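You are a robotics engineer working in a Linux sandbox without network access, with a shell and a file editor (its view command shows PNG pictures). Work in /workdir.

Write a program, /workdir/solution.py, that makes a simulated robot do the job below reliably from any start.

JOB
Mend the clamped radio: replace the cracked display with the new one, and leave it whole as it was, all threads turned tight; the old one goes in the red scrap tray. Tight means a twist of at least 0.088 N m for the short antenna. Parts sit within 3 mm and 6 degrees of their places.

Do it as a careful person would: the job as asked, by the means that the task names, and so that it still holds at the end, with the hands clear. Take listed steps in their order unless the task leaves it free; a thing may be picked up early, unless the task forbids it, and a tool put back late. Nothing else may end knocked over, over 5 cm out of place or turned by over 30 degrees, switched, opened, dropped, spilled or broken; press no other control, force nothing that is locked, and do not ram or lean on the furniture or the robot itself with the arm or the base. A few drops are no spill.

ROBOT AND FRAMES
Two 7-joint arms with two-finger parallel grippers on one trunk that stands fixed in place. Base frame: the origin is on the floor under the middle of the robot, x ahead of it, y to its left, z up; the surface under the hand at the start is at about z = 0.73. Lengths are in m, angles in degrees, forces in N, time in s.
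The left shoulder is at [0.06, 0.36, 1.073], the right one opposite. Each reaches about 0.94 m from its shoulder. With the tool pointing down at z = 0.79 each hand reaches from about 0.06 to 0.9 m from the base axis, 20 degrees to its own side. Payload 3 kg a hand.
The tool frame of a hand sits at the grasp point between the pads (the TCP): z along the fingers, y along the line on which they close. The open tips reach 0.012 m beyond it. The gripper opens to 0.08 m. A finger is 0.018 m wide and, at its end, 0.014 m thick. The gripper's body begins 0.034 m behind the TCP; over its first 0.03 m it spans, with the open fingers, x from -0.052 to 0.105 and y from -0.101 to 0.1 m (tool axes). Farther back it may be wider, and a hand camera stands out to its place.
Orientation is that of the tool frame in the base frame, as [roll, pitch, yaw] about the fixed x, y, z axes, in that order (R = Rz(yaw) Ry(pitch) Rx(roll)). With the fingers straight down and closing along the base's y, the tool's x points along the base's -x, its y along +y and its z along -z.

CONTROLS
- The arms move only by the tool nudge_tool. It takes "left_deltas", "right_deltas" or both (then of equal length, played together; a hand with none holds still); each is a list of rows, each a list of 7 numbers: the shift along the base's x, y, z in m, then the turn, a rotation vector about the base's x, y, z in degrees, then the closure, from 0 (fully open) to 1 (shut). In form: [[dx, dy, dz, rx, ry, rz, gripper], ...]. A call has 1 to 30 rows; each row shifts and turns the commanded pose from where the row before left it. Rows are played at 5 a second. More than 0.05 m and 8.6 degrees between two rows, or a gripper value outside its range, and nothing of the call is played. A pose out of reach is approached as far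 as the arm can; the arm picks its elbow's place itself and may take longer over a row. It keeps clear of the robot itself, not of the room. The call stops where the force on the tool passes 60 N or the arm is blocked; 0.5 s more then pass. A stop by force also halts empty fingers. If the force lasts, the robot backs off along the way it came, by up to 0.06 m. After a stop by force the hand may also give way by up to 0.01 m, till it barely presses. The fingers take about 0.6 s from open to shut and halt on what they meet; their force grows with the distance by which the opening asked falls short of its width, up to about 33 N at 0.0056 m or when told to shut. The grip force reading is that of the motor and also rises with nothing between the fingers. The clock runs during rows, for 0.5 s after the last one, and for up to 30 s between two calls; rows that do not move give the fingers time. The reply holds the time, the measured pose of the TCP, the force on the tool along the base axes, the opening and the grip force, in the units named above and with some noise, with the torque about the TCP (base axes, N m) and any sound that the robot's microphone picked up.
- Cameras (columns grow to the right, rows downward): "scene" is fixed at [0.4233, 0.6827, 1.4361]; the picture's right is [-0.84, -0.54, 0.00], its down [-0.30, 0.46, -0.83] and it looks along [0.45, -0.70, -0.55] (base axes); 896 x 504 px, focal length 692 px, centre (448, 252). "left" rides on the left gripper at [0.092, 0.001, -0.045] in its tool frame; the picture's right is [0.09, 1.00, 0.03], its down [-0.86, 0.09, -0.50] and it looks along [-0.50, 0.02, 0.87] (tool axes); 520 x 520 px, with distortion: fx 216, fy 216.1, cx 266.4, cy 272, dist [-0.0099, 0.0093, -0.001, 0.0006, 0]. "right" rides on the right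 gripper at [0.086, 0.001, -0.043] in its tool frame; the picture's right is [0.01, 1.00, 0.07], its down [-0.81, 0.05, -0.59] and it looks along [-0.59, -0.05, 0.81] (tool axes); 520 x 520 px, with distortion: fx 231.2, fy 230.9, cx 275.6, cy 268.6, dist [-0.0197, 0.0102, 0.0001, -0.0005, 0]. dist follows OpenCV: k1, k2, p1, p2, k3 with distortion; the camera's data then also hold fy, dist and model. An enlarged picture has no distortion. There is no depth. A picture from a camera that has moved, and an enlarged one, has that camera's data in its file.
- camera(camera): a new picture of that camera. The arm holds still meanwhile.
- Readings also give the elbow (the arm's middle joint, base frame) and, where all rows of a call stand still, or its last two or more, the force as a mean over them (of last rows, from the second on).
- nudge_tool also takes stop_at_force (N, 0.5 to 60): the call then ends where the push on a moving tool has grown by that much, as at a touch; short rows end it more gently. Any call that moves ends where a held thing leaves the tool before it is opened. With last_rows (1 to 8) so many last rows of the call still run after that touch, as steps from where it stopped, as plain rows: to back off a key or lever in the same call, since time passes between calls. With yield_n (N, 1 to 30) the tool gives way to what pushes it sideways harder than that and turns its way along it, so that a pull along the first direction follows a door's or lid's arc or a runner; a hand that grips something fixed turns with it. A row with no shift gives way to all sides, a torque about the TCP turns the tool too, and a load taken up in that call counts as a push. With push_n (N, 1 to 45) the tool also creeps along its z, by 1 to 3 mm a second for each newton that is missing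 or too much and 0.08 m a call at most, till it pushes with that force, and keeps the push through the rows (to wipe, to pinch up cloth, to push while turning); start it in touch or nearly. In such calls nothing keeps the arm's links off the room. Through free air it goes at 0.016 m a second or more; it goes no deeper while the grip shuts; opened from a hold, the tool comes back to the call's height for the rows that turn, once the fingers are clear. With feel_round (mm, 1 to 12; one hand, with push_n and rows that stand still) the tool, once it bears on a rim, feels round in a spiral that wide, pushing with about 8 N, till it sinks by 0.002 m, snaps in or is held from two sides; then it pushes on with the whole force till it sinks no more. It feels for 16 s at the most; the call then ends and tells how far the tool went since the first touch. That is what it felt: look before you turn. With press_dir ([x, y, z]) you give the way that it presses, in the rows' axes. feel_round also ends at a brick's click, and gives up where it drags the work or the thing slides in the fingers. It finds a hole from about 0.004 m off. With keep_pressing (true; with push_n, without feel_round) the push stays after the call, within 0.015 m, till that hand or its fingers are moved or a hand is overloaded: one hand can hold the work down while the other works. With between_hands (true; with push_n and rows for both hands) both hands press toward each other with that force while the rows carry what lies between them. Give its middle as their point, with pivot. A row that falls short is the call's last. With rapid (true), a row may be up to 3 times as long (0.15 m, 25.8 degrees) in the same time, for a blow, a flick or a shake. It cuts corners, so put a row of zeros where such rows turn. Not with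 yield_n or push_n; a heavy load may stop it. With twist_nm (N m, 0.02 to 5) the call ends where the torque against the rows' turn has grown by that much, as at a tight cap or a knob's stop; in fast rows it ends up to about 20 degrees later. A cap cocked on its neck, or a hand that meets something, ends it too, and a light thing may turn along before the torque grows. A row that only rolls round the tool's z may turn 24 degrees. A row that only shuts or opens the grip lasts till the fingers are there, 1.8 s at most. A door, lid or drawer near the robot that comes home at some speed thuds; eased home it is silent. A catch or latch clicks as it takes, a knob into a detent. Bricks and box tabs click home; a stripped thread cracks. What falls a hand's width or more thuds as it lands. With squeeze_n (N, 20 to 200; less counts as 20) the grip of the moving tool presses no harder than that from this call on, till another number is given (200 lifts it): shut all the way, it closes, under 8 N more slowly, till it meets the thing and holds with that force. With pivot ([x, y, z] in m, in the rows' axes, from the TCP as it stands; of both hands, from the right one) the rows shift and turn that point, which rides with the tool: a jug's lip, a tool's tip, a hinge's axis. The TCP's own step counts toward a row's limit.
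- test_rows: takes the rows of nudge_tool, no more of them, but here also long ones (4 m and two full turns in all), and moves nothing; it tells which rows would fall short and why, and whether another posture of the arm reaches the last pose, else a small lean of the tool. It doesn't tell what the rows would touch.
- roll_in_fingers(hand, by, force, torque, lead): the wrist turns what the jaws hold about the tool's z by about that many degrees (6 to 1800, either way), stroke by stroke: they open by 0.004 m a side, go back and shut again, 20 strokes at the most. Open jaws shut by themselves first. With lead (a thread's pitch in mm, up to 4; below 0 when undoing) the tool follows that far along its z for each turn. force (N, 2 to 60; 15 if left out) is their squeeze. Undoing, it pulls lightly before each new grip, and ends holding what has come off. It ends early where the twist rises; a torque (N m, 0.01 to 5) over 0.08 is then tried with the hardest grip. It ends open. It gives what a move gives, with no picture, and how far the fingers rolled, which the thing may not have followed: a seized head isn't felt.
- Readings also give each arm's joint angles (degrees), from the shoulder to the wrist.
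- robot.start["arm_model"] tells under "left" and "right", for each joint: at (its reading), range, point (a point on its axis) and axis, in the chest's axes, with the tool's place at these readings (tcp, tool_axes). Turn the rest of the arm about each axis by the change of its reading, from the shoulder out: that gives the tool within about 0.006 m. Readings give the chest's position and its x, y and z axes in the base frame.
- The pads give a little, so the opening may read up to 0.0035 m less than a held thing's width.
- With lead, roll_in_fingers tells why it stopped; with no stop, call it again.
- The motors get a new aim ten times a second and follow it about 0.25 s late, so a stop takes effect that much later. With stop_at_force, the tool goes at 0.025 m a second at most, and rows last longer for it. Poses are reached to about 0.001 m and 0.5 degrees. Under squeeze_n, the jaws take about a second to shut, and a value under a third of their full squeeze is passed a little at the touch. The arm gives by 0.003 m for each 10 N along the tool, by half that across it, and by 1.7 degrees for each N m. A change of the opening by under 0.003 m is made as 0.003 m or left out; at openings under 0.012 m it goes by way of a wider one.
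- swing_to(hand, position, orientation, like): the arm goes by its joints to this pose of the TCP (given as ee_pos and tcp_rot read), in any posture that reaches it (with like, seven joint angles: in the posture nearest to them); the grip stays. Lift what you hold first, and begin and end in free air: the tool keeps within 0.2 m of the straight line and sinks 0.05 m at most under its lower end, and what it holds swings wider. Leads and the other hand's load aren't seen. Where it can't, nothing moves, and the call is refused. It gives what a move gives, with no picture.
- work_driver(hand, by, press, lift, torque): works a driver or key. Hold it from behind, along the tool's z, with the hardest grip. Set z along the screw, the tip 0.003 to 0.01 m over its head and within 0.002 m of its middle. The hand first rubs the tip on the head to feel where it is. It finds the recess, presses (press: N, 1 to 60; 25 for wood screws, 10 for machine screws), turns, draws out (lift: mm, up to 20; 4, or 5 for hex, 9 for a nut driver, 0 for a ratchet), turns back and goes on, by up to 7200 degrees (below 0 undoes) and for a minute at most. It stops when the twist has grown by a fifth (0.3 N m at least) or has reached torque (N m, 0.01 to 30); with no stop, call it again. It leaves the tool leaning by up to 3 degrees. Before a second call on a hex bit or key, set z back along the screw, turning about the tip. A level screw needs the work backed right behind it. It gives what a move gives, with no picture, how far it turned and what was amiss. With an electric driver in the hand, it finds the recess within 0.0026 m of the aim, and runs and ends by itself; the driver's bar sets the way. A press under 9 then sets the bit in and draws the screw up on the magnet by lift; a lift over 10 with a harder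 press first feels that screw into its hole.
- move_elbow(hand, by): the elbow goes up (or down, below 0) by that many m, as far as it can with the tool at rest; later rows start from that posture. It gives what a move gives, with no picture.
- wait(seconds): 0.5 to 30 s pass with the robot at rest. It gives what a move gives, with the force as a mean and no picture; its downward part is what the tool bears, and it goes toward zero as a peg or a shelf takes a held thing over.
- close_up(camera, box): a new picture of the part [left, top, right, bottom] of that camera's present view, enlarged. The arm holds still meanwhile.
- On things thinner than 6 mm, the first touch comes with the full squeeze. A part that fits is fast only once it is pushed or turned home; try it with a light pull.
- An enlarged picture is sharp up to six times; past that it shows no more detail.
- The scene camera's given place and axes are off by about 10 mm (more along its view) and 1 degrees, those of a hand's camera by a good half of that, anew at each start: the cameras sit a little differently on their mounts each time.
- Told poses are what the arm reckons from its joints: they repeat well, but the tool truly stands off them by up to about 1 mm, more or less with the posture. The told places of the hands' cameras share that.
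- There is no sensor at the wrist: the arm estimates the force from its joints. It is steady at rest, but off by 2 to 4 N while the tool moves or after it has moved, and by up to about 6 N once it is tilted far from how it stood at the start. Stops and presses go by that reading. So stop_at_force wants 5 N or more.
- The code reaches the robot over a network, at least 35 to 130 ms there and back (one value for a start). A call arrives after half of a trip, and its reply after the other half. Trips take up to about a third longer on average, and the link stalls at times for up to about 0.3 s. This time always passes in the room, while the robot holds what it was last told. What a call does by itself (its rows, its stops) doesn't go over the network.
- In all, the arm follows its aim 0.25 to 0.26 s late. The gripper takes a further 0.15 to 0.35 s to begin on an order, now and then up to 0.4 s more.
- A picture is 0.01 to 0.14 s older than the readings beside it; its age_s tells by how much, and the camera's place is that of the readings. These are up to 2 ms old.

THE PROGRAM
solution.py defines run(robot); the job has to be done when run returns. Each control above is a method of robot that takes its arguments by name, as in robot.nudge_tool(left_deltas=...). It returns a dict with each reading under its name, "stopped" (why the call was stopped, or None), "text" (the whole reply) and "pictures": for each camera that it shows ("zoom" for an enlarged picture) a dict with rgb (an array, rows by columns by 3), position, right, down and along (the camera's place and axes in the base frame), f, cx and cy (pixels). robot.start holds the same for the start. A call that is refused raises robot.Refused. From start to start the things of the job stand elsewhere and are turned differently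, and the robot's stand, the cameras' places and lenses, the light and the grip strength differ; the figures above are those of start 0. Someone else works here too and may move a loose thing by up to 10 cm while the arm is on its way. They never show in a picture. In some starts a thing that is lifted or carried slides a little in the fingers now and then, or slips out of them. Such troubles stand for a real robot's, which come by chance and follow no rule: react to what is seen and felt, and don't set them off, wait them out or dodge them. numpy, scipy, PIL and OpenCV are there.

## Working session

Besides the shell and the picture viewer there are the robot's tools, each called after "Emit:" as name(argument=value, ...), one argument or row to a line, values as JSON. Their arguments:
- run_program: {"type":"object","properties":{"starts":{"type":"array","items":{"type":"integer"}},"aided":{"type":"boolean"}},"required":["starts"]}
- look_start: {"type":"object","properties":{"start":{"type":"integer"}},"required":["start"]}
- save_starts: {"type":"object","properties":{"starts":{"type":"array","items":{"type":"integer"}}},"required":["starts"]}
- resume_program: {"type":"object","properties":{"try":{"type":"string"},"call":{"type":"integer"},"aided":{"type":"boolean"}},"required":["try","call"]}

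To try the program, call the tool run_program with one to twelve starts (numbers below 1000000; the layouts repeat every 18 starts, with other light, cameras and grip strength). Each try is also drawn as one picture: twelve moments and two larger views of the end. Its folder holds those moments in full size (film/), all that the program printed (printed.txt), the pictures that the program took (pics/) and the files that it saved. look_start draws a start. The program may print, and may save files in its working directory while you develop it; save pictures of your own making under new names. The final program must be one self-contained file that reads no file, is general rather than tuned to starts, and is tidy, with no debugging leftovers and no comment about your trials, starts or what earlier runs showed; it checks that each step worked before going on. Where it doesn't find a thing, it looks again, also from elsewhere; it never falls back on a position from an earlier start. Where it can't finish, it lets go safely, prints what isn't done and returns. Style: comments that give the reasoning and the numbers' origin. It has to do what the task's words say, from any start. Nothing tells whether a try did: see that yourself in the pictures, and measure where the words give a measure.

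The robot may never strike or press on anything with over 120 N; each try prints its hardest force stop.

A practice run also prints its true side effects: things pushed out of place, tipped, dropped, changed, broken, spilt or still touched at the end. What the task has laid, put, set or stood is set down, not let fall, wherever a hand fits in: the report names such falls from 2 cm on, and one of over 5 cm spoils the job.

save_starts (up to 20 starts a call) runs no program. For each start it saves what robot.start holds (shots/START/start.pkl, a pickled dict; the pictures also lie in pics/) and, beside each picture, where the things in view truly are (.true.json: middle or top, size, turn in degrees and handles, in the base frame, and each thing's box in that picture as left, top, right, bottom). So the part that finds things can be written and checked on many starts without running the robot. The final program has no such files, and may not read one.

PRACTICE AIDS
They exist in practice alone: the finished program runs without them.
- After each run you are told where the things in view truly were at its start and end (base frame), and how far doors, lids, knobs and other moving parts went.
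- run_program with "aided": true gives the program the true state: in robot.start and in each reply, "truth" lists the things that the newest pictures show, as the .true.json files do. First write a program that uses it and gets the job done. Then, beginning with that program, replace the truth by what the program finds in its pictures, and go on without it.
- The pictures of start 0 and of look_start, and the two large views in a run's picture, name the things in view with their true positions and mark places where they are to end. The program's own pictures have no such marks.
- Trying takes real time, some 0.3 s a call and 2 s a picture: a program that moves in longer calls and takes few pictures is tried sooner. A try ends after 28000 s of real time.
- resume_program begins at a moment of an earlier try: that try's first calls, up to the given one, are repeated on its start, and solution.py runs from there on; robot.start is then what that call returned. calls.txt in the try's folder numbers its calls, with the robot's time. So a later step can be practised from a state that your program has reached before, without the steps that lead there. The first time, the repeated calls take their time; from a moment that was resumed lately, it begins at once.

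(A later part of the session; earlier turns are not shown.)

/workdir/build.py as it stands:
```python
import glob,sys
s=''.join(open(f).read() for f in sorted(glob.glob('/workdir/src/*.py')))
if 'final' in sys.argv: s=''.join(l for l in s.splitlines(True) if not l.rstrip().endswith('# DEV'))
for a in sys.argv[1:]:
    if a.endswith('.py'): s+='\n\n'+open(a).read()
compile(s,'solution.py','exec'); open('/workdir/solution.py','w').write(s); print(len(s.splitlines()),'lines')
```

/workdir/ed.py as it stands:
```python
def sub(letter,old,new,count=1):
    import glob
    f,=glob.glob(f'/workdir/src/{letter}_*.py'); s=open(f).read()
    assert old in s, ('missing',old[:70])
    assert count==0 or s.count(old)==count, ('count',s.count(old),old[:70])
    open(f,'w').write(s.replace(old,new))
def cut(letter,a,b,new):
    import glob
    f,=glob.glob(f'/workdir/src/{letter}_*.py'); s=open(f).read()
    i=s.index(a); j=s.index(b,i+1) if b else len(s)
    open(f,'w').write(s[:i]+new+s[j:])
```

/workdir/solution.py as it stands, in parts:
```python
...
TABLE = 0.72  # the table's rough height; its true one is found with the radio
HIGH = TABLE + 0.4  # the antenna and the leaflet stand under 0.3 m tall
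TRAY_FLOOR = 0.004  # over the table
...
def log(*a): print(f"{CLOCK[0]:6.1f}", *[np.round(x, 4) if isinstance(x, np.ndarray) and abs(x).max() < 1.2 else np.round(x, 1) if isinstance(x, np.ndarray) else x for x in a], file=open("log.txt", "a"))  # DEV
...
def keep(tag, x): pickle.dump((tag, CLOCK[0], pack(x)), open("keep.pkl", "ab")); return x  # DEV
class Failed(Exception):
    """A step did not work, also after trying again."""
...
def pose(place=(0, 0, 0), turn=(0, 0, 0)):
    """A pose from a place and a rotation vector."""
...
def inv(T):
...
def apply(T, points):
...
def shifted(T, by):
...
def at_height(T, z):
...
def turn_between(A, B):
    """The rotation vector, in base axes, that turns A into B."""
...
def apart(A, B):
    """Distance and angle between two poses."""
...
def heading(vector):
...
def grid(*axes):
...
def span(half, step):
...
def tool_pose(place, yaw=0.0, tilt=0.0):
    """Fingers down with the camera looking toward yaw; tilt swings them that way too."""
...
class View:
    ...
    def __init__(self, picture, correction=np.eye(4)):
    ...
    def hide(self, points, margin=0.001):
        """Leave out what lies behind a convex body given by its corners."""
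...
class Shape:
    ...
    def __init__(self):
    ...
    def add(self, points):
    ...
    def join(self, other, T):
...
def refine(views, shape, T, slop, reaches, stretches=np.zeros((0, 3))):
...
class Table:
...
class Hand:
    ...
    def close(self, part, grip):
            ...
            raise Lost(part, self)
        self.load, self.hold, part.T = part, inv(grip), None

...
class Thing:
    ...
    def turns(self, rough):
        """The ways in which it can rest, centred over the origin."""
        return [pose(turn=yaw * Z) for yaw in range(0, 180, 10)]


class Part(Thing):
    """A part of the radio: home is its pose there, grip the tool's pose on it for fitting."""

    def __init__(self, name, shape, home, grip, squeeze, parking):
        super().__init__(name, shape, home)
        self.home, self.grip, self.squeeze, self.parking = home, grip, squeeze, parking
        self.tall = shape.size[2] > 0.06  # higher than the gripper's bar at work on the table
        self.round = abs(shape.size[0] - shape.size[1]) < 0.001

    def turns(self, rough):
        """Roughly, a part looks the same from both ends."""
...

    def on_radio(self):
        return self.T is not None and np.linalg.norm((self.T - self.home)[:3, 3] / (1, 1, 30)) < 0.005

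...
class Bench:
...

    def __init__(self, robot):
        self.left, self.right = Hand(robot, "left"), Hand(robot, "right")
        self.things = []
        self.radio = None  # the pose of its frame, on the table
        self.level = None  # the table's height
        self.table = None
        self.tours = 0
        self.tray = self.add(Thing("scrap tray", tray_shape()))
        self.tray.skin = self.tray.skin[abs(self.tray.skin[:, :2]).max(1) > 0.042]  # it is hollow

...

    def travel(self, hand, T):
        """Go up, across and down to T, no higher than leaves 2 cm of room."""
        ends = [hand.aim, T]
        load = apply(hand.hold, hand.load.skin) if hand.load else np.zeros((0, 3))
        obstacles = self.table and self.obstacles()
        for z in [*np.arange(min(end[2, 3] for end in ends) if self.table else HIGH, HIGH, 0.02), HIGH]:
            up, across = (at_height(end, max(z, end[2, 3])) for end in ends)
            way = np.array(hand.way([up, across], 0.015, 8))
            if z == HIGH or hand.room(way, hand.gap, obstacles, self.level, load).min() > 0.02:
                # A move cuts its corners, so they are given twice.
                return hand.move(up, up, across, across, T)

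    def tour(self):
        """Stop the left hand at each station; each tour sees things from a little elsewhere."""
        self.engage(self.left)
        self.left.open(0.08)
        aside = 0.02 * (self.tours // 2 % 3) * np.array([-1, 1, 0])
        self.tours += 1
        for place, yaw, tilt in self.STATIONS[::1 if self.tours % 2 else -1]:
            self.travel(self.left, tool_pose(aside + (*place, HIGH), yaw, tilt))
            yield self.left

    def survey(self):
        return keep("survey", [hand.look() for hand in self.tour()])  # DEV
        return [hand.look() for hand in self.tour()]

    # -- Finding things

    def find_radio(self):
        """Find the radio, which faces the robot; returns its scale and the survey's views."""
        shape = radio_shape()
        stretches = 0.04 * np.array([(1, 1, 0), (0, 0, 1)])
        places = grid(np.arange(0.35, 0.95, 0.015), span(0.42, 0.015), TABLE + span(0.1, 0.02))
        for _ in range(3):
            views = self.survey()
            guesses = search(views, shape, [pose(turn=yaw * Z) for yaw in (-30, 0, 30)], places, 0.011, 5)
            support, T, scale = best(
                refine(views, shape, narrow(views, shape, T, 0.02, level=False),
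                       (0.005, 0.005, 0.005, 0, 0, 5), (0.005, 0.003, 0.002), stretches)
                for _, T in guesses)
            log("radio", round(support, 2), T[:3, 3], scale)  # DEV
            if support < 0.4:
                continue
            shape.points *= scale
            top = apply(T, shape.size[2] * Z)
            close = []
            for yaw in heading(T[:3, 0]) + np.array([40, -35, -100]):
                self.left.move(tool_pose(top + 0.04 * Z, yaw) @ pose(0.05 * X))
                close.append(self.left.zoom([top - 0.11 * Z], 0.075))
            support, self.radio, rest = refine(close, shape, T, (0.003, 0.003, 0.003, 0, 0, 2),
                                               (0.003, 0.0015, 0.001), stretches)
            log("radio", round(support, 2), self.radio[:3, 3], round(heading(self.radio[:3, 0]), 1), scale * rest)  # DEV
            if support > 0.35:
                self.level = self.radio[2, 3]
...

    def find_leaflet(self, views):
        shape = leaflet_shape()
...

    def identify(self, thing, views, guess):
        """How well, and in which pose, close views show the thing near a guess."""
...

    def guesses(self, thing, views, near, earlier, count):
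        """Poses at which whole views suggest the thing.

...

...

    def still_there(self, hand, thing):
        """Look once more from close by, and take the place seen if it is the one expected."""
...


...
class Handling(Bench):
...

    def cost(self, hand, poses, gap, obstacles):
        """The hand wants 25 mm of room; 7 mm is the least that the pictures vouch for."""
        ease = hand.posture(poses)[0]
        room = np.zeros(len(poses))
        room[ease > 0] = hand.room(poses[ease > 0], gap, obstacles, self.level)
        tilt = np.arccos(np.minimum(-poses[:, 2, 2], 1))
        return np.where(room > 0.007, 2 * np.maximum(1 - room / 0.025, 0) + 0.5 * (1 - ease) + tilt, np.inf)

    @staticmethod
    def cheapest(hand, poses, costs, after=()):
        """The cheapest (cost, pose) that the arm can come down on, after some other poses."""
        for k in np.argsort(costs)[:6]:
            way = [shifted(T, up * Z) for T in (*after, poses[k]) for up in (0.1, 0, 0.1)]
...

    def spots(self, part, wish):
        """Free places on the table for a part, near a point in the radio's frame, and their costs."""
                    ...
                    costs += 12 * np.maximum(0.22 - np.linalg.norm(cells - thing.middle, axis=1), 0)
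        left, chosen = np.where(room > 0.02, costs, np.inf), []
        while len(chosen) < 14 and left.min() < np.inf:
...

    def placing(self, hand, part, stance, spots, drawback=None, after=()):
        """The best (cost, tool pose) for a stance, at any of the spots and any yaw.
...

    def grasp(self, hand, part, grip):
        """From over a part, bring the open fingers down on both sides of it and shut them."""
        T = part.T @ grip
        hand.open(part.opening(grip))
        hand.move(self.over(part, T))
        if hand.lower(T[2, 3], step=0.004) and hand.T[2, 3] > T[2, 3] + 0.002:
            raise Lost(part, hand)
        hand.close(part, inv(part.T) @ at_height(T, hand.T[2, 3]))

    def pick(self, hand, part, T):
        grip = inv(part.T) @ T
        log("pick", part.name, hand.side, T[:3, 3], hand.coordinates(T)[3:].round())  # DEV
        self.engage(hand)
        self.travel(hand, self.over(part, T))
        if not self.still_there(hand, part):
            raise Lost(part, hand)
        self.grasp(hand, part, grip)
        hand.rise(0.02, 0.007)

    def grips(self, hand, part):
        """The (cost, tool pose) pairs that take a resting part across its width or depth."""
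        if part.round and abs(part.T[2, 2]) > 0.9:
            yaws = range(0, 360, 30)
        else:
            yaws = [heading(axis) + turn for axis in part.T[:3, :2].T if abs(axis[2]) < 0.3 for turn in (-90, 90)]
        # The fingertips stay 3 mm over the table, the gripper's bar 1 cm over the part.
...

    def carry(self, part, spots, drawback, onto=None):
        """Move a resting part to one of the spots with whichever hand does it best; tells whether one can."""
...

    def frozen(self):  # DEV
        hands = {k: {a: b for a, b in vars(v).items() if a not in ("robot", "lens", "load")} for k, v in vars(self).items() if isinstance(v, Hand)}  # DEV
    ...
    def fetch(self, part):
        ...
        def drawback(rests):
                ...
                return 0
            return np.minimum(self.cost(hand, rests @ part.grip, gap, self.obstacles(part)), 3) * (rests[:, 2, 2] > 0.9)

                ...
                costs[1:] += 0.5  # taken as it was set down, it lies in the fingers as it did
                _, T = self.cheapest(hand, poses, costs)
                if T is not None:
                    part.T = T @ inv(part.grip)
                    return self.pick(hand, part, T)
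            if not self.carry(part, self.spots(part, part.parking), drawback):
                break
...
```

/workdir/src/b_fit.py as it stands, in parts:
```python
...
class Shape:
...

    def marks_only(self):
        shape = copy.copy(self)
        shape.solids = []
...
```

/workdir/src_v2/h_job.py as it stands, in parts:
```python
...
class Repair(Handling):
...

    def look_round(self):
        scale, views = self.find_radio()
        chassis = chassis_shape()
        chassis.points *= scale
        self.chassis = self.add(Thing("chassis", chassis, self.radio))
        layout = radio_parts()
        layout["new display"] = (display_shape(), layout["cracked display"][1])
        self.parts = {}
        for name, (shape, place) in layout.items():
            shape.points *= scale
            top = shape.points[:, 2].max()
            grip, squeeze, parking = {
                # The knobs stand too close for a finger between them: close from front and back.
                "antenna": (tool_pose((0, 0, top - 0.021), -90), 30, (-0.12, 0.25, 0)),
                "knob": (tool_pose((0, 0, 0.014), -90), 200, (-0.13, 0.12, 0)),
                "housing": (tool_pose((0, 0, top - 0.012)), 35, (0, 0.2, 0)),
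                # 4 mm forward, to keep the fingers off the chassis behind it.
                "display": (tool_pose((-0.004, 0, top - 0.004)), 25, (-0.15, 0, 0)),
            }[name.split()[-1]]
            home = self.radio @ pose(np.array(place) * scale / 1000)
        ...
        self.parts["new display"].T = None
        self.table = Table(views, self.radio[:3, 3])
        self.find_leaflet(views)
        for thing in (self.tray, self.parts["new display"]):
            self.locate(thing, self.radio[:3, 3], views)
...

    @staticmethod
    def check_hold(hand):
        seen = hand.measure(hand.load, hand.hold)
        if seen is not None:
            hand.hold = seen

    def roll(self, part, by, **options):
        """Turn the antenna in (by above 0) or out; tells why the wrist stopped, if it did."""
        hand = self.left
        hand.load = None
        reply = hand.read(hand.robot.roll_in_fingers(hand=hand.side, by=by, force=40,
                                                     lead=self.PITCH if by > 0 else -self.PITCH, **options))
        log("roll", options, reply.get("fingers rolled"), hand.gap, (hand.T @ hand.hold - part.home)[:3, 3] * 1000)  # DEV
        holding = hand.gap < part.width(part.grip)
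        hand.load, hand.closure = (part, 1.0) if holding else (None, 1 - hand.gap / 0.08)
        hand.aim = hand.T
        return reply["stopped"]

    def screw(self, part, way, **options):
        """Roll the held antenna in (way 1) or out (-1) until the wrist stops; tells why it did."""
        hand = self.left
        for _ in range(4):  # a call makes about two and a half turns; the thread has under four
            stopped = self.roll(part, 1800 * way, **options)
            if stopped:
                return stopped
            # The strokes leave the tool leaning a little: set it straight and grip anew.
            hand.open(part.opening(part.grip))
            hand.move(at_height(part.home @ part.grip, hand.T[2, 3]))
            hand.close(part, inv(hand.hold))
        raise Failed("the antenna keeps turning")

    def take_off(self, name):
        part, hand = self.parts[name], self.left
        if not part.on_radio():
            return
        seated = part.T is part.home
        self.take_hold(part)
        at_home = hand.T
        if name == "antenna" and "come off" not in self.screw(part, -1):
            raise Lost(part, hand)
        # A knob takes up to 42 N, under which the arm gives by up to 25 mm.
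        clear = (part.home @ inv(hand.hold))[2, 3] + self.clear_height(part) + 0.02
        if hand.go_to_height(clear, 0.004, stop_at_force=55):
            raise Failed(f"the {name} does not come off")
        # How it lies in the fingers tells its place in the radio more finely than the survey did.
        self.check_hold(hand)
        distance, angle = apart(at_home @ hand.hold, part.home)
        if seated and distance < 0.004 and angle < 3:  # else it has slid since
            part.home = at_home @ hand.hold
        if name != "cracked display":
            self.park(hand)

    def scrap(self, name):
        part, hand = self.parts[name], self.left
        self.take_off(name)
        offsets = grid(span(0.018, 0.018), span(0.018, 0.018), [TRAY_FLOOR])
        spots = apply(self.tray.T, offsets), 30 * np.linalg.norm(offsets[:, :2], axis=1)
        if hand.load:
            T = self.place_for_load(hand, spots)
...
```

```bash
cd /workdir && python - <<'E'
from ed import *
sub('f','''        self.tall = shape.size[2] > 0.06  # higher than the gripper's bar at work on the table
        self.round = abs(shape.size[0] - shape.size[1]) < 0.001
''','''        self.round = abs(shape.size[0] - shape.size[1]) < 0.001
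        self.done = False  # whether it has been let go where it is to stay
''')
sub('f','''        return [pose(turn=yaw * Z) for yaw in range(0, 180, 10)]

''','''        return [pose(turn=yaw * Z) for yaw in range(0, 180, 10)]

    def lookalikes(self, T):
        """The other ways round in which it would take up about the same room as at T."""
        return []

''')
sub('f','''    def on_radio(self):
''','''    def lookalikes(self, T):
        size, middle = self.shape.size, self.shape.middle
        turns = ([180 * X, 90 * X, -90 * X, 90 * Y, -90 * Y] if self.round
                 else Rotation.create_group("O").as_rotvec(degrees=True))
        return [self.resting(T @ pose(middle, turn) @ pose(-middle), apply(T, self.shape.points)[:, 2].min())
                for turn in turns if turn.any() and abs(abs(apply(pose(turn=turn), size)) - size).max() < 0.008]

    def on_radio(self):
''')
cut('f','    def travel(self, hand, T):','    def survey(self):','''    def travel(self, hand, T):
        """Go up, across and down to T, no higher than leaves 2 cm of room."""
        load = apply(hand.hold, hand.load.skin) if hand.load else np.zeros((0, 3))
        obstacles = self.table and self.obstacles()

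        def cramped(start, end, room):
            way = np.array(hand.way([start, end], 0.012, 8))
            return way[hand.room(way, hand.gap, obstacles, self.level, load) < room] if self.table else []

        ends = [hand.aim, T]
        for z in [*np.arange(min(end[2, 3] for end in ends) if self.table else HIGH, HIGH, 0.02), HIGH]:
            up, across = (at_height(end, max(z, end[2, 3])) for end in ends)
            if not len(cramped(up, across, 0.02)):
                break
        hand.move(up, up, across)  # a move cuts a corner that is given only once
        hand.untwist()
        tight = cramped(across, T, 0.012)
        if len(tight):
            hand.go_to_height(min(tight[0][2, 3] + 0.012, across[2, 3]))
            if hand.lower(T[2, 3], step=0.005):
                self.failures.append(T)
                raise Mishap(f"something is in the way of the {hand.side} hand")
        if apart(across, T)[0] > 0:
            hand.move(T)

    def tour(self):
        """Stop the left hand at each station; each tour sees things from a little elsewhere."""
        self.engage(self.left)
        aside = 0.02 * (self.tours // 2 % 3) * np.array([-1, 1, 0])
        self.tours += 1
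        for place, yaw, tilt in self.STATIONS[::1 if self.tours % 2 else -1]:
            self.travel(self.left, tool_pose(aside + (*place, HIGH), yaw, tilt))
            self.left.open(0.08)
            yield self.left

    def circle(self, radio, z, points, margin):
        """Enlarged views of some points from three sides, with the left hand at z over the radio."""
        views = []
        for yaw in heading(radio[:3, 0]) + np.array([40, -35, -100]):
            T = tool_pose((*radio[:2, 3], z), yaw) @ pose(0.05 * X)
            self.left.move(T) if views else self.travel(self.left, T)
            self.left.open(0.08)
            views.append(self.left.zoom(points, margin))
        return views

''')
sub('f','''        self.tours = 0
''','''        self.tours = 0
        self.failures = []  # tool poses at which something went wrong
''')
cut('f','    def find_radio(self):','    def find_leaflet','''    def find_radio(self):
        """Find the radio, which faces the robot; returns its scale and the survey's views."""
        stretches = 0.04 * np.array([(1, 1, 0), (0, 0, 1)])
        places = grid(np.arange(0.35, 0.95, 0.015), span(0.42, 0.015), TABLE + span(0.1, 0.02))
        for _ in range(3):
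            shape, views = radio_shape(), self.survey()
            guesses = search(views, shape, [pose(turn=yaw * Z) for yaw in (-30, 0, 30)], places, 0.011, 5)
            support, T, scale = best(
                refine(views, shape, narrow(views, shape, T, 0.02, level=False),
                       (0.005, 0.005, 0.005, 0, 0, 5), (0.005, 0.003, 0.002), stretches)
                for _, T in guesses)
            log("radio", round(support, 2), T[:3, 3], scale)  # DEV
            if support < 0.4:
                continue
            shape.points *= scale
            top = apply(T, shape.size[2] * Z)
            support, self.radio, rest = refine(self.circle(T, top[2] + 0.04, [top - 0.11 * Z], 0.075), shape, T,
                                               (0.003, 0.003, 0.003, 0, 0, 2), (0.003, 0.0015, 0.001), stretches)
            log("radio", round(support, 2), self.radio[:3, 3], round(heading(self.radio[:3, 0]), 1), scale * rest)  # DEV
            if support > 0.35:
                self.level = self.radio[2, 3]
                return scale * rest, views
        raise Failed("the radio was not found")

''')
cut('f','    def identify(self, thing','    def guesses','''    def identify(self, part, views, guess):
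        """How well, and in which pose, close views show the part near a guess."""
        if len(views) < 2:
            return 0, guess

        def judge(T):
            _, T, _ = refine(views, part.shape, T, (0.002, 0.002, 0, 0, 0, 5), (0.002, 0.0015))
            # The views disagree by a millimetre or so, which each is allowed to make up for.
            slop = (0.001, 0.001, 0, 0, 0, 1)
            return np.mean([refine([view], part.shape, T, slop, (0.002, 0.001))[0] for view in views]), T

        near = (*apply(guess, part.shape.middle)[:2], self.level) + grid(*[span(0.018, 0.003)] * 2, [0])
        near[self.in_tray(near), 2] += TRAY_FLOOR
        (_, T), = search(views, part.shape, part.turns(rough=False), near, 0.002)
        support, T = judge(narrow(views, part.shape, T, 0.004))
        if support > 0.3:
            log("  ways", np.array([support] + [judge(A)[0] for A in part.lookalikes(T)]).round(2))  # DEV
            support, T = best([(support, T), *map(judge, part.lookalikes(T))])
        log("  candidate", part.name, round(support, 2), len(views), T[:3, 3], T[:3, 2], round(heading(T[:3, 1]) - 90))  # DEV
        return support, T

''')
cut('f','    def still_there(self, hand, thing):',None,'''    def find_on_seat(self, part):
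        """Tell whether a part sits at its place in the radio, or is caught over it."""
        self.engage(self.left)
        self.left.go_to_height(self.level + 0.32)  # over a housing that stands on the shafts
        rises = grid([0], [0], np.arange(0, self.clear_height(part), 0.0015))
        points = apply(part.home, part.shape.points)
        views = self.circle(self.radio, self.level + 0.32, np.vstack([points, points + rises[-1]]), 0.01)
        keep("seat", (part.name, part.shape.points, part.home, rises, views))  # DEV
        (_, T), = search(views, part.shape, [part.home], rises, 0.0015)
        support, T, _ = refine(views, part.shape, T, (0.002, 0.002, 0.002, 2, 2, 0), (0.003, 0.0015, 0.001))
        log("seat", part.name, round(support, 2), (T - part.home)[:3, 3] * 1000)  # DEV
        if support > 0.45:
            part.T = part.home if apart(T, part.home)[0] < 0.003 else at_height(part.home, T[2, 3])
        return support > 0.45

    def clear_height(self, part):
        """How far over its place a part's foot is 5 mm clear of the shafts' ends."""
        return self.chassis.points[:, 2].max() + 0.005 - part.home[2, 3]

    def recheck(self, hand, thing):
        """Look once more from close by: the thing is lost unless it is seen about where expected."""
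        view = hand.zoom(thing.points, 0.012)
        if hand.load:
            view.hide(apply(hand.T @ hand.hold, hand.load.shape.points))
        keep("still", (thing.name, thing.shape.points, thing.T, view))  # DEV
        small = isinstance(thing, Part)
        spin = 0 if small and thing.round and thing.T[2, 2] ** 2 > 0.5 else 3
        (_, moved), = search([view], thing.shape, [thing.T], grid(*[span(0.008, 0.002)] * 2, [0]), 0.002)
        support, T = confirm(view, thing.shape, (thing.T, moved), (0.002, 0.002, 0, 0, 0, spin),
                             (0.003, 0.0015, 0.001) if small else (0.01, 0.008))
        log("still", thing.name, round(support, 2), (T - thing.T)[:3, 3] * 1000, round(apart(T, thing.T)[1], 1))  # DEV
        if support < 0.38:
            raise Lost(thing, hand)
        if not thing.felt or apart(T, thing.T)[0] > 0.003:
            thing.T = T
''')
sub('f','''        self.table = None
''','''        self.table = None
        self.chassis = None
''')

# ---- handling
cut('g','    def cost(self, hand','    @staticmethod\n    def cheapest','''    def cost(self, hand, poses, gap, obstacles):
        """The hand wants 25 mm of room; under 7 mm the pictures don't vouch for it."""
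        ease = hand.posture(poses)[0]
        room = np.zeros(len(poses))
        room[ease > 0] = hand.room(poses[ease > 0], gap, obstacles, self.level)
        tilt = np.arccos(np.minimum(-poses[:, 2, 2], 1))
        costs = np.interp(room, (0, 0.007, 0.025), (6, 1.5, 0)) + 0.5 * (1 - ease) + tilt
        for T in self.failures:
            costs += 3 * (abs(poses - T)[:, :2] < (0.15, 0.15, 0.15, 0.015)).all((1, 2))
        return np.where(room > 0, costs, np.inf)

''')
cut('g','    def spots(self, part, wish):','        left, chosen','''    def spots(self, wish, size):
        """Free places on the table for a thing, near a point in the radio's frame, and their costs."""
        cells = self.table.cells[::2, ::2][self.table.inner[::2, ::2]]
        room = cKDTree(self.obstacles().data[:, :2]).query(cells[:, :2])[0] - size[1] / 2
        costs = 30 * np.maximum(0.06 - room, 0) + 4 * np.linalg.norm(cells - apply(self.radio, wish), axis=1)
        if size[2] > 0.06:  # it would be in the way of the gripper's bar at work near these two
            for thing in self.things:
                if thing.name in ("scrap tray", "new display") and thing.T is not None:
                    costs += 12 * np.maximum(0.22 - np.linalg.norm(cells - thing.middle, axis=1), 0)
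''')
cut('g','    def placing(self, hand','    @staticmethod\n    def over','''    @staticmethod
    def frames(spots):
        """Each spot at every yaw, and the costs to go with them."""
        places, costs = spots
        yaws = range(0, 360, 15)
        return np.array([pose(place, yaw * Z) for place in places for yaw in yaws]), np.repeat(costs, len(yaws))

    def feel_table(self):
        """Touch a free spot with the shut fingertips; returns its height."""
        hand = self.left
        frames, costs = self.frames(self.spots((-0.13, 0.15, 0), (0.06, 0.06, 0)))
        poses = frames @ tool_pose(TIPS * Z)
        for _ in range(3):
            _, T = self.cheapest(hand, poses, costs + self.cost(hand, poses, 0, self.obstacles()))
            if T is None:
                break
            hand.open(0)
            self.travel(hand, shifted(T, 0.025 * Z))
            if hand.lower(T[2, 3] - 0.015, step=0.003) and hand.T[2, 3] < T[2, 3] + 0.005:
                return hand.T[2, 3] - TIPS
            costs[np.linalg.norm((poses - T)[:, :2, 3], axis=1) < 0.05] = np.inf
        raise Failed("the table was not felt where it was seen")

    def plan(self, part, takes, spots, drawback):
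        """The cheapest way to leave a part at one of the spots: (cost, hand, pose to take it, pose to leave it).

        takes lists (cost, hand, tool pose), with None for the pose if the part is already held.
        drawback gives a further cost for each pose in which the part would be left.
        """
        options = []
        for cost, hand, T in takes:
            for lean_cost, tool, rest in self.stances(part, hand.hold if T is None else inv(T) @ part.T):
                # Upright is best and upside down worst; the left hand is the one that fits parts.
                fixed = cost + lean_cost + 8 * (1 - rest[2, 2]) + 0.5 * (hand is self.right)
                options.append((fixed + np.arccos(min(-tool[2, 2], 1)), fixed, hand, T, tool, rest))
        (frames, spot_costs), obstacles = self.frames(spots), self.obstacles(part)
        plan = (np.inf, None, None, None)
        for least, fixed, hand, T, tool, rest in sorted(options, key=lambda option: option[0]):
            if least > plan[0] - 1:
                break
            poses = frames @ tool
            costs = (fixed + spot_costs + abs(hand.posture(poses)[1]) / 1000
                     + self.cost(hand, poses, part.opening(inv(rest) @ tool), obstacles))
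            if drawback:
                costs[costs < plan[0]] += drawback(frames[costs < plan[0]] @ rest)
            cost, end = self.cheapest(hand, poses, np.where(costs < plan[0], costs, np.inf), [] if T is None else [T])
            if end is not None:
                plan = (cost, hand, T, end)
        log("plan", part.name, len(options), round(plan[0], 1))  # DEV
        return plan

    def put_down(self, hand, spots, drawback=None):
        """Set the load down at one of the spots; tells whether the hand can."""
        part, into_tray = hand.load, self.in_tray(spots[0]).any()
        for _ in range(4):
            *_, T = self.plan(part, [(0, hand, None)], spots, drawback)
            if T is None:
                return False
            log("placing", part.name, hand.side, T[:3, 3], hand.coordinates(T)[3:].round())  # DEV
            self.travel(hand, shifted(T, 0.035 * Z))
            distance, angle = hand.check_hold()
            if distance < 0.005 and angle < 3:
                break
        if into_tray:
            self.recheck(hand, self.tray)
        floor = self.level + TRAY_FLOOR * into_tray
        borne = hand.lower(T[2, 3] - 0.015, step=0.003)
        left_at = hand.T @ hand.hold
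        log("set down", part.name, round((apply(left_at, part.shape.points)[:, 2].min() - floor) * 1000, 1))  # DEV
        if not borne or apply(left_at, part.shape.points)[:, 2].min() > floor + 0.008:
            self.table.clutter = np.vstack([self.table.clutter, apply(part.resting(left_at, floor), part.skin)])
            raise Lost(self.tray, hand) if into_tray else Mishap(f"the place for the {part.name} is not free")
        hand.open(part.opening(inv(hand.hold)))
        part.T, part.done = part.settled(left_at, floor), into_tray
        part.felt = apart(part.T, left_at)[1] < 3
        hand.move(self.over(part, hand.aim))
        self.recheck(hand, part)
        return True

    def park(self, hand):
        """Set the load down on the table: tall parts to the left, others where both hands reach."""
        if not self.put_down(hand, self.spots(hand.load.parking, hand.load.shape.size)):
            raise Failed(f"there is no room to set the {hand.load.name} down")

''')
cut('g','    def grasp(self, hand','    def grips(self','''    def grasp(self, hand, part, grip):
        """From over a part, bring the open fingers down on both sides of it and shut them."""
        T = part.T @ grip
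        hand.open(part.opening(grip))
        hand.move(self.over(part, T))
        if hand.lower(T[2, 3], step=0.004):
            if hand.T[2, 3] > T[2, 3] + 0.006:  # else a finger has met a low neighbour, and the grip will do
                raise Lost(part, hand)
            hand.rise(0.001)
        hand.close(part, inv(part.T) @ at_height(T, hand.T[2, 3]))

    def pick(self, hand, part, T):
        grip = inv(part.T) @ T
        log("pick", part.name, hand.side, T[:3, 3], hand.coordinates(T)[3:].round())  # DEV
        self.engage(hand)
        self.travel(hand, self.over(part, T))
        try:
            self.recheck(hand, part)
            self.grasp(hand, part, grip)
        except Lost:
            self.failures.append(T)
            raise
        hand.rise(0.02, 0.007)

''')
cut('g','    def carry(self, part','    def frozen','''    def carry(self, part, spots, drawback=None):
        """Move a resting part to one of the spots with whichever hand does it best; tells whether one can."""
        self.engage(None)
        keep("bench", self.frozen())  # DEV
        takes = [(cost, hand, T) for hand in (self.left, self.right) for cost, T in self.grips(hand, part)]
        _, hand, T, _ = self.plan(part, takes, spots, drawback)
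        if hand is None:
            return False
        self.pick(hand, part, T)
        if not self.put_down(hand, spots, drawback):
            raise Mishap(f"the {part.name} has turned in the fingers")
        return True

''')
sub('g','''                _, T = self.cheapest(hand, poses, costs)
                if T is not None:
                    part.T''','''                cost, T = self.cheapest(hand, poses, costs)
                if cost < 4:
                    part.T''')
sub('g','self.spots(part, part.parking), drawback','self.spots(part.parking, part.shape.size), drawback')
sub('g','''np.minimum(self.cost(hand, rests @ part.grip, gap, self.obstacles(part)), 3)''','''np.minimum(self.cost(hand, rests @ part.grip, gap, self.obstacles(part)), 4)''')
sub('e','''        self.load, self.hold, part.T = part, inv(grip), None''','''        self.load, self.hold, part.T, part.done = part, inv(grip), None, False''')

# ---- job
cut('h','    def look_round(self):','        layout = radio_parts()','''    def look_round(self):
        self.things = [self.tray]
        scale, views = self.find_radio()
        self.table = Table(views, self.radio[:3, 3])
        self.find_leaflet(views)
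        # The pictures give the housing's top to 0.5 mm, but the table only to 3 mm.
        whole = self.add(Thing("radio", radio_shape().scaled(scale), self.radio))
        top = self.level + 0.154 * scale[2]
        self.level = self.feel_table()
        log("level", round(self.level, 4), round((top - self.level) / 0.154, 4))  # DEV
        self.radio, scale[2] = at_height(self.radio, self.level), (top - self.level) / 0.154
        self.things.remove(whole)
        self.model_parts(scale)
        for thing in (self.tray, self.parts["new display"]):
            self.locate(thing, self.radio[:3, 3], views)

    def model_parts(self, scale):
        self.chassis = self.add(Thing("chassis", chassis_shape().scaled(scale), self.radio))
''')
sub('h','''            shape.points *= scale
            top = shape.points[:, 2].max()
''','''            shape = shape.scaled(scale)
            top = shape.size[2]
''')
cut('h','''        self.table = Table(views, self.radio[:3, 3])
        self.find_leaflet(views)
        for thing in''','    def roll(self','\n')
cut('h','    def screw(self, part',None,'''    def screw(self, part, way, **options):
        """Roll the held antenna in (way 1) or out (-1) until the wrist stops; tells why it did."""
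        hand = self.left
        for _ in range(4):  # a call makes about two and a half turns; the thread has under four
            stopped = self.roll(part, 1800 * way, **options)
            if stopped:
                return stopped
            # The strokes leave the tool leaning a little: set it straight and grip anew.
            hand.open(part.opening(part.grip))
            hand.move(at_height(part.home @ part.grip, hand.T[2, 3]))
            hand.close(part, inv(hand.hold))
        return "it keeps turning"

    def lift_off(self, part):
        """Take a part off the radio."""
        hand, seated = self.left, part.T is part.home
        self.engage(hand)
        self.travel(hand, self.over(part, part.T @ part.grip))
        before = part.T @ part.grip  # DEV
        self.grasp(hand, part, part.grip)
        hand.move(hand.T)  # the pads have pulled the arm onto the part: follow, so that nothing binds
        log("pulled", part.name, (hand.T - before)[:3, 3] * 1000, turn_between(before, hand.T))  # DEV
        gripped_at = hand.T
        if part.name == "antenna" and "come off" not in self.screw(part, -1):
            hand.open(part.opening(part.grip))
            raise Lost(part, hand)
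        # A knob takes up to 42 N, under which the arm gives by up to 25 mm.
        clear = (part.home @ inv(hand.hold))[2, 3] + self.clear_height(part) + 0.02
        if hand.go_to_height(clear, 0.004, stop_at_force=55):
            hand.open(part.opening(part.grip))
            raise Lost(part, hand)
        # How it lies in the fingers tells its place in the radio more finely than the survey did.
        distance, angle = hand.check_hold()
        if seated and distance < 0.003 and angle < 3:  # else it has slid since
            part.home = gripped_at @ hand.hold

    def take_off(self, name):
        if self.parts[name].on_radio():
            self.lift_off(self.parts[name])
            self.park(self.left)

    def scrap(self):
        part, hand = self.parts["cracked display"], self.left
        offsets = grid(span(0.018, 0.018), span(0.018, 0.018), [TRAY_FLOOR])
        spots = apply(self.tray.T, offsets), 30 * np.linalg.norm(offsets[:, :2], axis=1)
        if part.on_radio():
            self.lift_off(part)
            self.parts["new display"].home = part.home
            if not self.put_down(hand, spots):
                self.park(hand)
        for _ in range(3):
            if (part.done and self.in_tray(part.middle)) or self.carry(part, spots):
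                return
            if not self.carry(part, self.spots(part.parking, part.shape.size)):
                break
        if not self.in_tray(part.middle):
            raise Failed("no hand can bring the cracked display to the tray")

    def slide_on(self, part, short):
        """Lower the held part until it is no more than short over its place.

        The fits leave 0.5 mm of play. Where the part catches, it is lifted a little
        and tried again close to where it sank deepest, since its edges are bevelled.
        """
        hand = self.left
        over = shifted(part.home, (self.clear_height(part) + 0.01) * Z)
        self.travel(hand, over @ inv(hand.hold))
        for tries in (7, 19, 37):
            hand.check_hold()
            distance, angle = apart(inv(hand.hold), part.grip)
            if distance > 0.006 or angle > 8:  # held like this, a finger would meet the radio
                raise Mishap(f"the {part.name} has slid in the fingers")
            T, z = part.home @ inv(hand.hold), (over @ inv(hand.hold))[2, 3] - 0.005
            untried = np.vstack([np.zeros(3), *(turned([(0.8 * ring, 0)], 6 * ring) for ring in range(1, 5))])
            deepest = np.array([0, 0, np.inf])
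            for _ in range(tries):
                k = np.linalg.norm(untried[:, :2] - 0.8 * deepest[:2], axis=1).argmin()
                hand.move(at_height(shifted(T, untried[k]), z))
                borne = hand.lower(T[2, 3] - 0.008, step=0.003)
                reached = (hand.T - T)[:3, 3]
                log("slide", part.name, (untried[k, :2] * 1000).round(1), (reached * 1000).round(1))  # DEV
                if borne and reached[2] < short:
                    return
                untried, deepest = np.delete(untried, k, 0), min(deepest, reached, key=lambda place: place[2])
                z = hand.T[2, 3] + 0.004
                hand.go_to_height(z)
            hand.go_to_height((over @ inv(hand.hold))[2, 3], 0.005)
        raise Mishap(f"the {part.name} does not go on")

    def press_home(self, part):
        """Push a knob down with the shut fingertips until it is heard to snap."""
        hand = self.left
        above = self.over(part, part.home @ part.grip)
        for force in (48, 55):
            if "snap" in hand.heard:
                break
            hand.move(above)
            hand.open(0)
            hand.go_to_height(above[2, 3] - 0.012)
            hand.rise(-0.048, 0.002, stop_at_force=force)
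            log("press", part.name, force, round((hand.T[2, 3] - above[2, 3] + 0.02) * 1000, 1), hand.force[2])  # DEV
            hand.go_to_height(above[2, 3])
        if "snap" not in hand.heard:
            raise Lost(part, hand)

    def put_on(self, name):
        part, hand = self.parts[name], self.left
        if part.done and part.T is part.home:
            return
        self.lift_off(part) if part.on_radio() else self.fetch(part)
        hand.heard = ""
        self.slide_on(part, 0.0055 if part.round else 0.003)
        if name == "antenna":
            if "torque asked" not in self.screw(part, 1, torque=self.TIGHT):
                hand.open(part.opening(part.grip))
                raise Lost(part, hand)
            self.roll(part, 60, torque=self.FIRM)
        hand.go_to_height(hand.T[2, 3])  # end any push first, or the hand would jump
        hand.open(part.opening(part.grip))
        part.T, part.felt = part.home, True
        hand.go_to_height(self.over(part, hand.T)[2, 3], 0.01)
        if name.endswith("knob"):
            self.press_home(part)
        part.done = True
        self.recheck(hand, part)

    def recover(self, mishap):
        """Put down what is held, and find what has gone missing."""
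        log("RECOVER", mishap)  # DEV
        if isinstance(mishap, Lost):
            self.missing[mishap.thing] = mishap.near
        for hand in (self.left, self.right):
            if hand.load:
                self.park(hand)
        for thing, near in list(self.missing.items()):
            thing.T = None
            at_radio = isinstance(thing, Part) and np.linalg.norm((near - self.radio[:3, 3])[:2]) < 0.06
            if not (at_radio and self.find_on_seat(thing)):
                self.locate(thing, near)
            del self.missing[thing]

    def persist(self, step, *names):
        mishap = None
        for _ in range(8):
            try:
                if mishap:
                    self.recover(mishap)
                return step(*names)
            except Mishap as error:
                mishap = error
        raise Failed(f"{mishap}, also after trying again")

    def withdraw(self):
        """Set down what is held and take the hands away."""
        for hand in (self.left, self.right):
            if hand.load:
                with contextlib.suppress(Lost):
                    self.park(hand)
        self.engage(None)

    def steps(self):
        """Stripping, and then building up in the leaflet's order."""
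        outer = ["antenna", "volume knob", "channel knob", "housing"]
        return [("find the radio, the tray and the new display", self.look_round),
                *[(f"take off the {name}", self.take_off, name) for name in outer],
                ("put the cracked display in the tray", self.scrap),
                *[(f"fit the {name}", self.put_on, name) for name in ["new display", *outer[::-1]]],
                ("take the hands away", self.withdraw)]


def run(robot):
    repair = Repair(robot)
    steps = repair.steps()
    for n, (_, *step) in enumerate(steps):
        try:
            log("=====", _)  # DEV
            repair.persist(*step)
        except (Failed, robot.Refused) as error:
            with contextlib.suppress(Failed, Mishap, robot.Refused):
                repair.withdraw()
            print(f"Stopped: {error}. Not done: " + "; ".join(what for what, *_ in steps[n:]))
            return
    print("The radio is mended.")
''')
sub('h','''    def look_round(self):
''','''    def __init__(self, robot):
        super().__init__(robot)
        self.parts = {}
        self.missing = {}  # lost things, with the place where each was last

    def look_round(self):
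''')
sub('h','''        self.parts = {}
        for name''','''        for name''')
sub('b','''    def marks_only(self):
''','''    def scaled(self, scale):
        shape = copy.copy(self)
        shape.points = self.points * scale
        return shape

    def marks_only(self):
''')
sub('f','''            shape.points *= scale
            top = apply''','''            shape = shape.scaled(scale)
            top = apply''')
sub('f','''            shape.points *= scale
            self.add(Thing("leaflet", shape, T))''','''            self.add(Thing("leaflet", shape.scaled(scale), T))''')
E
sed -n 1,75p src/h_job.py; python build.py; python -m pyflakes solution.py 2>/dev/null | head; grep -n "still_there\|\.measure(\|\.tall\|place_for_load\|take_hold\|let_go" src/*.py
```

```text
# ---------------------------------------------------------------------------
# The repair
# ---------------------------------------------------------------------------

class Repair(Handling):
    PITCH = 0.75  # mm; the antenna's thread
    TIGHT = 0.1  # N m; the 0.088 asked for, and a little for the wrist's rough estimate
    FIRM = 0.14  # N m; a margin on top of that, about where the pads begin to slip

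    def __init__(self, robot):
        super().__init__(robot)
        self.parts = {}
        self.missing = {}  # lost things, with the place where each was last

    def look_round(self):
        self.things = [self.tray]
        scale, views = self.find_radio()
        self.table = Table(views, self.radio[:3, 3])
        self.find_leaflet(views)
        # The pictures give the housing's top to 0.5 mm, but the table only to 3 mm.
        whole = self.add(Thing("radio", radio_shape().scaled(scale), self.radio))
        top = self.level + 0.154 * scale[2]
        self.level = self.feel_table()
        log("level", round(self.level, 4), round((top - self.level) / 0.154, 4))  # DEV
        self.radio, scale[2] = at_height(self.radio, self.level), (top - self.level) / 0.154
        self.things.remove(whole)
        self.model_parts(scale)
        for thing in (self.tray, self.parts["new display"]):
            self.locate(thing, self.radio[:3, 3], views)

    def model_parts(self, scale):
        self.chassis = self.add(Thing("chassis", chassis_shape().scaled(scale), self.radio))
        layout = radio_parts()
        layout["new display"] = (display_shape(), layout["cracked display"][1])
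        for name, (shape, place) in layout.items():
            shape = shape.scaled(scale)
            top = shape.size[2]
            grip, squeeze, parking = {
                # The knobs stand too close for a finger between them: close from front and back.
                "antenna": (tool_pose((0, 0, top - 0.021), -90), 30, (-0.12, 0.25, 0)),
                "knob": (tool_pose((0, 0, 0.014), -90), 200, (-0.13, 0.12, 0)),
                "housing": (tool_pose((0, 0, top - 0.012)), 35, (0, 0.2, 0)),
                # 4 mm forward, to keep the fingers off the chassis behind it.
                "display": (tool_pose((-0.004, 0, top - 0.004)), 25, (-0.15, 0, 0)),
            }[name.split()[-1]]
            home = self.radio @ pose(np.array(place) * scale / 1000)
            self.parts[name] = self.add(Part(name, shape, home, grip, squeeze, parking))
        self.parts["new display"].T = None

    def roll(self, part, by, **options):
        """Turn the antenna in (by above 0) or out; tells why the wrist stopped, if it did."""
        hand = self.left
        hand.load = None
        reply = hand.read(hand.robot.roll_in_fingers(hand=hand.side, by=by, force=40,
                                                     lead=self.PITCH if by > 0 else -self.PITCH, **options))
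        log("roll", options, reply.get("fingers rolled"), hand.gap, (hand.T @ hand.hold - part.home)[:3, 3] * 1000)  # DEV
        holding = hand.gap < part.width(part.grip)
        hand.load, hand.closure = (part, 1.0) if holding else (None, 1 - hand.gap / 0.08)
        hand.aim = hand.T
        return reply["stopped"]

    def screw(self, part, way, **options):
        """Roll the held antenna in (way 1) or out (-1) until the wrist stops; tells why it did."""
        hand = self.left
        for _ in range(4):  # a call makes about two and a half turns; the thread has under four
            stopped = self.roll(part, 1800 * way, **options)
            if stopped:
                return stopped
            # The strokes leave the tool leaning a little: set it straight and grip anew.
            hand.open(part.opening(part.grip))
            hand.move(at_height(part.home @ part.grip, hand.T[2, 3]))
            hand.close(part, inv(hand.hold))
        return "it keeps turning"
1713 lines
```

Emit:
run_program(
  starts=[3,5],
)

```text
start 3: the program ran to its end; ended at 771 s after 419 calls; force stops 0; side effects: none; picture: runs/026_start3/film.png
truly, at the start (base frame, m): new display middle [0.681, 0.127, 0.746], turned 142.0 degrees; radio housing middle [0.618, 0.053, 0.82], turned -92.0 degrees; channel knob middle [0.625, 0.05, 0.891], turned -92.0 degrees; volume knob middle [0.624, 0.032, 0.89], turned -92.0 degrees; short antenna middle [0.626, 0.073, 0.924], turned -92.0 degrees; cracked display middle [0.611, 0.053, 0.851], turned -92.0 degrees; red scrap tray top [0.503, -0.098, 0.729], turned 93.0 degrees; brush cap middle [0.573, 0.377, 0.744], turned 66.0 degrees; swab tube middle [0.629, 0.46, 0.758], turned -44.0 degrees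; dusting brush middle [0.573, 0.497, 0.763], turned -110.0 degrees
truly, at the end (base frame, m): new display middle [0.611, 0.052, 0.851], turned -92.0 degrees; radio housing middle [0.619, 0.052, 0.82], turned -91.0 degrees; channel knob middle [0.625, 0.05, 0.891], turned 109.0 degrees; volume knob middle [0.624, 0.032, 0.89], turned -91.0 degrees; short antenna middle [0.626, 0.073, 0.924], turned 129.0 degrees; cracked display middle [0.504, -0.099, 0.75], turned 135.0 degrees; red scrap tray top [0.504, -0.1, 0.729], turned 93.0 degrees; battery pocket middle [0.518, -0.588, 0.748], turned -101.0 degrees; dusting brush middle [0.573, 0.497, 0.763], turned -110.0 degrees; bottle cap middle [0.517, 0.477, 0.737], turned 71.0 degrees; battery pocket middle [0.621, -0.58, 0.748], turned -89.0 degrees; cleaning caddy middle [0.56, 0.647, 0.738], turned -72.0 degrees; tube cap middle [0.536, 0.424, 0.735], turned 65.0 degrees; swab tube middle [0.629, 0.46, 0.758], turned -44.0 degrees; brush cap middle [0.573, 0.377, 0.744], turned 66.0 degrees
The radio is mended.

start 5: the program ran to its end; ended at 644 s after 296 calls; force stops 0; side effects: none; picture: runs/026_start5/film.png
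truly, at the start (base frame, m): new display middle [0.728, -0.049, 0.742], turned -177.0 degrees; radio housing middle [0.712, 0.068, 0.811], turned -105.0 degrees; channel knob middle [0.718, 0.064, 0.877], turned -105.0 degrees; volume knob middle [0.713, 0.045, 0.876], turned -105.0 degrees; short antenna middle [0.724, 0.086, 0.907], turned -105.0 degrees; cracked display middle [0.705, 0.07, 0.839], turned -105.0 degrees; red scrap tray top [0.812, -0.031, 0.728], turned -81.0 degrees
truly, at the end (base frame, m): new display middle [0.705, 0.07, 0.839], turned -105.0 degrees; radio housing middle [0.713, 0.068, 0.811], turned -105.0 degrees; channel knob middle [0.718, 0.064, 0.877], turned -105.0 degrees; volume knob middle [0.713, 0.045, 0.876], turned -105.0 degrees; short antenna middle [0.724, 0.086, 0.907], turned 112.0 degrees; cracked display middle [0.798, -0.015, 0.746], turned -90.0 degrees; red scrap tray top [0.812, -0.031, 0.728], turned -81.0 degrees; battery pocket middle [0.489, -0.547, 0.756], turned -105.0 degrees; battery pocket middle [0.569, -0.568, 0.756], turned -117.0 degrees; tube cap middle [0.634, 0.5, 0.734], turned 93.0 degrees
The radio is mended.
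```

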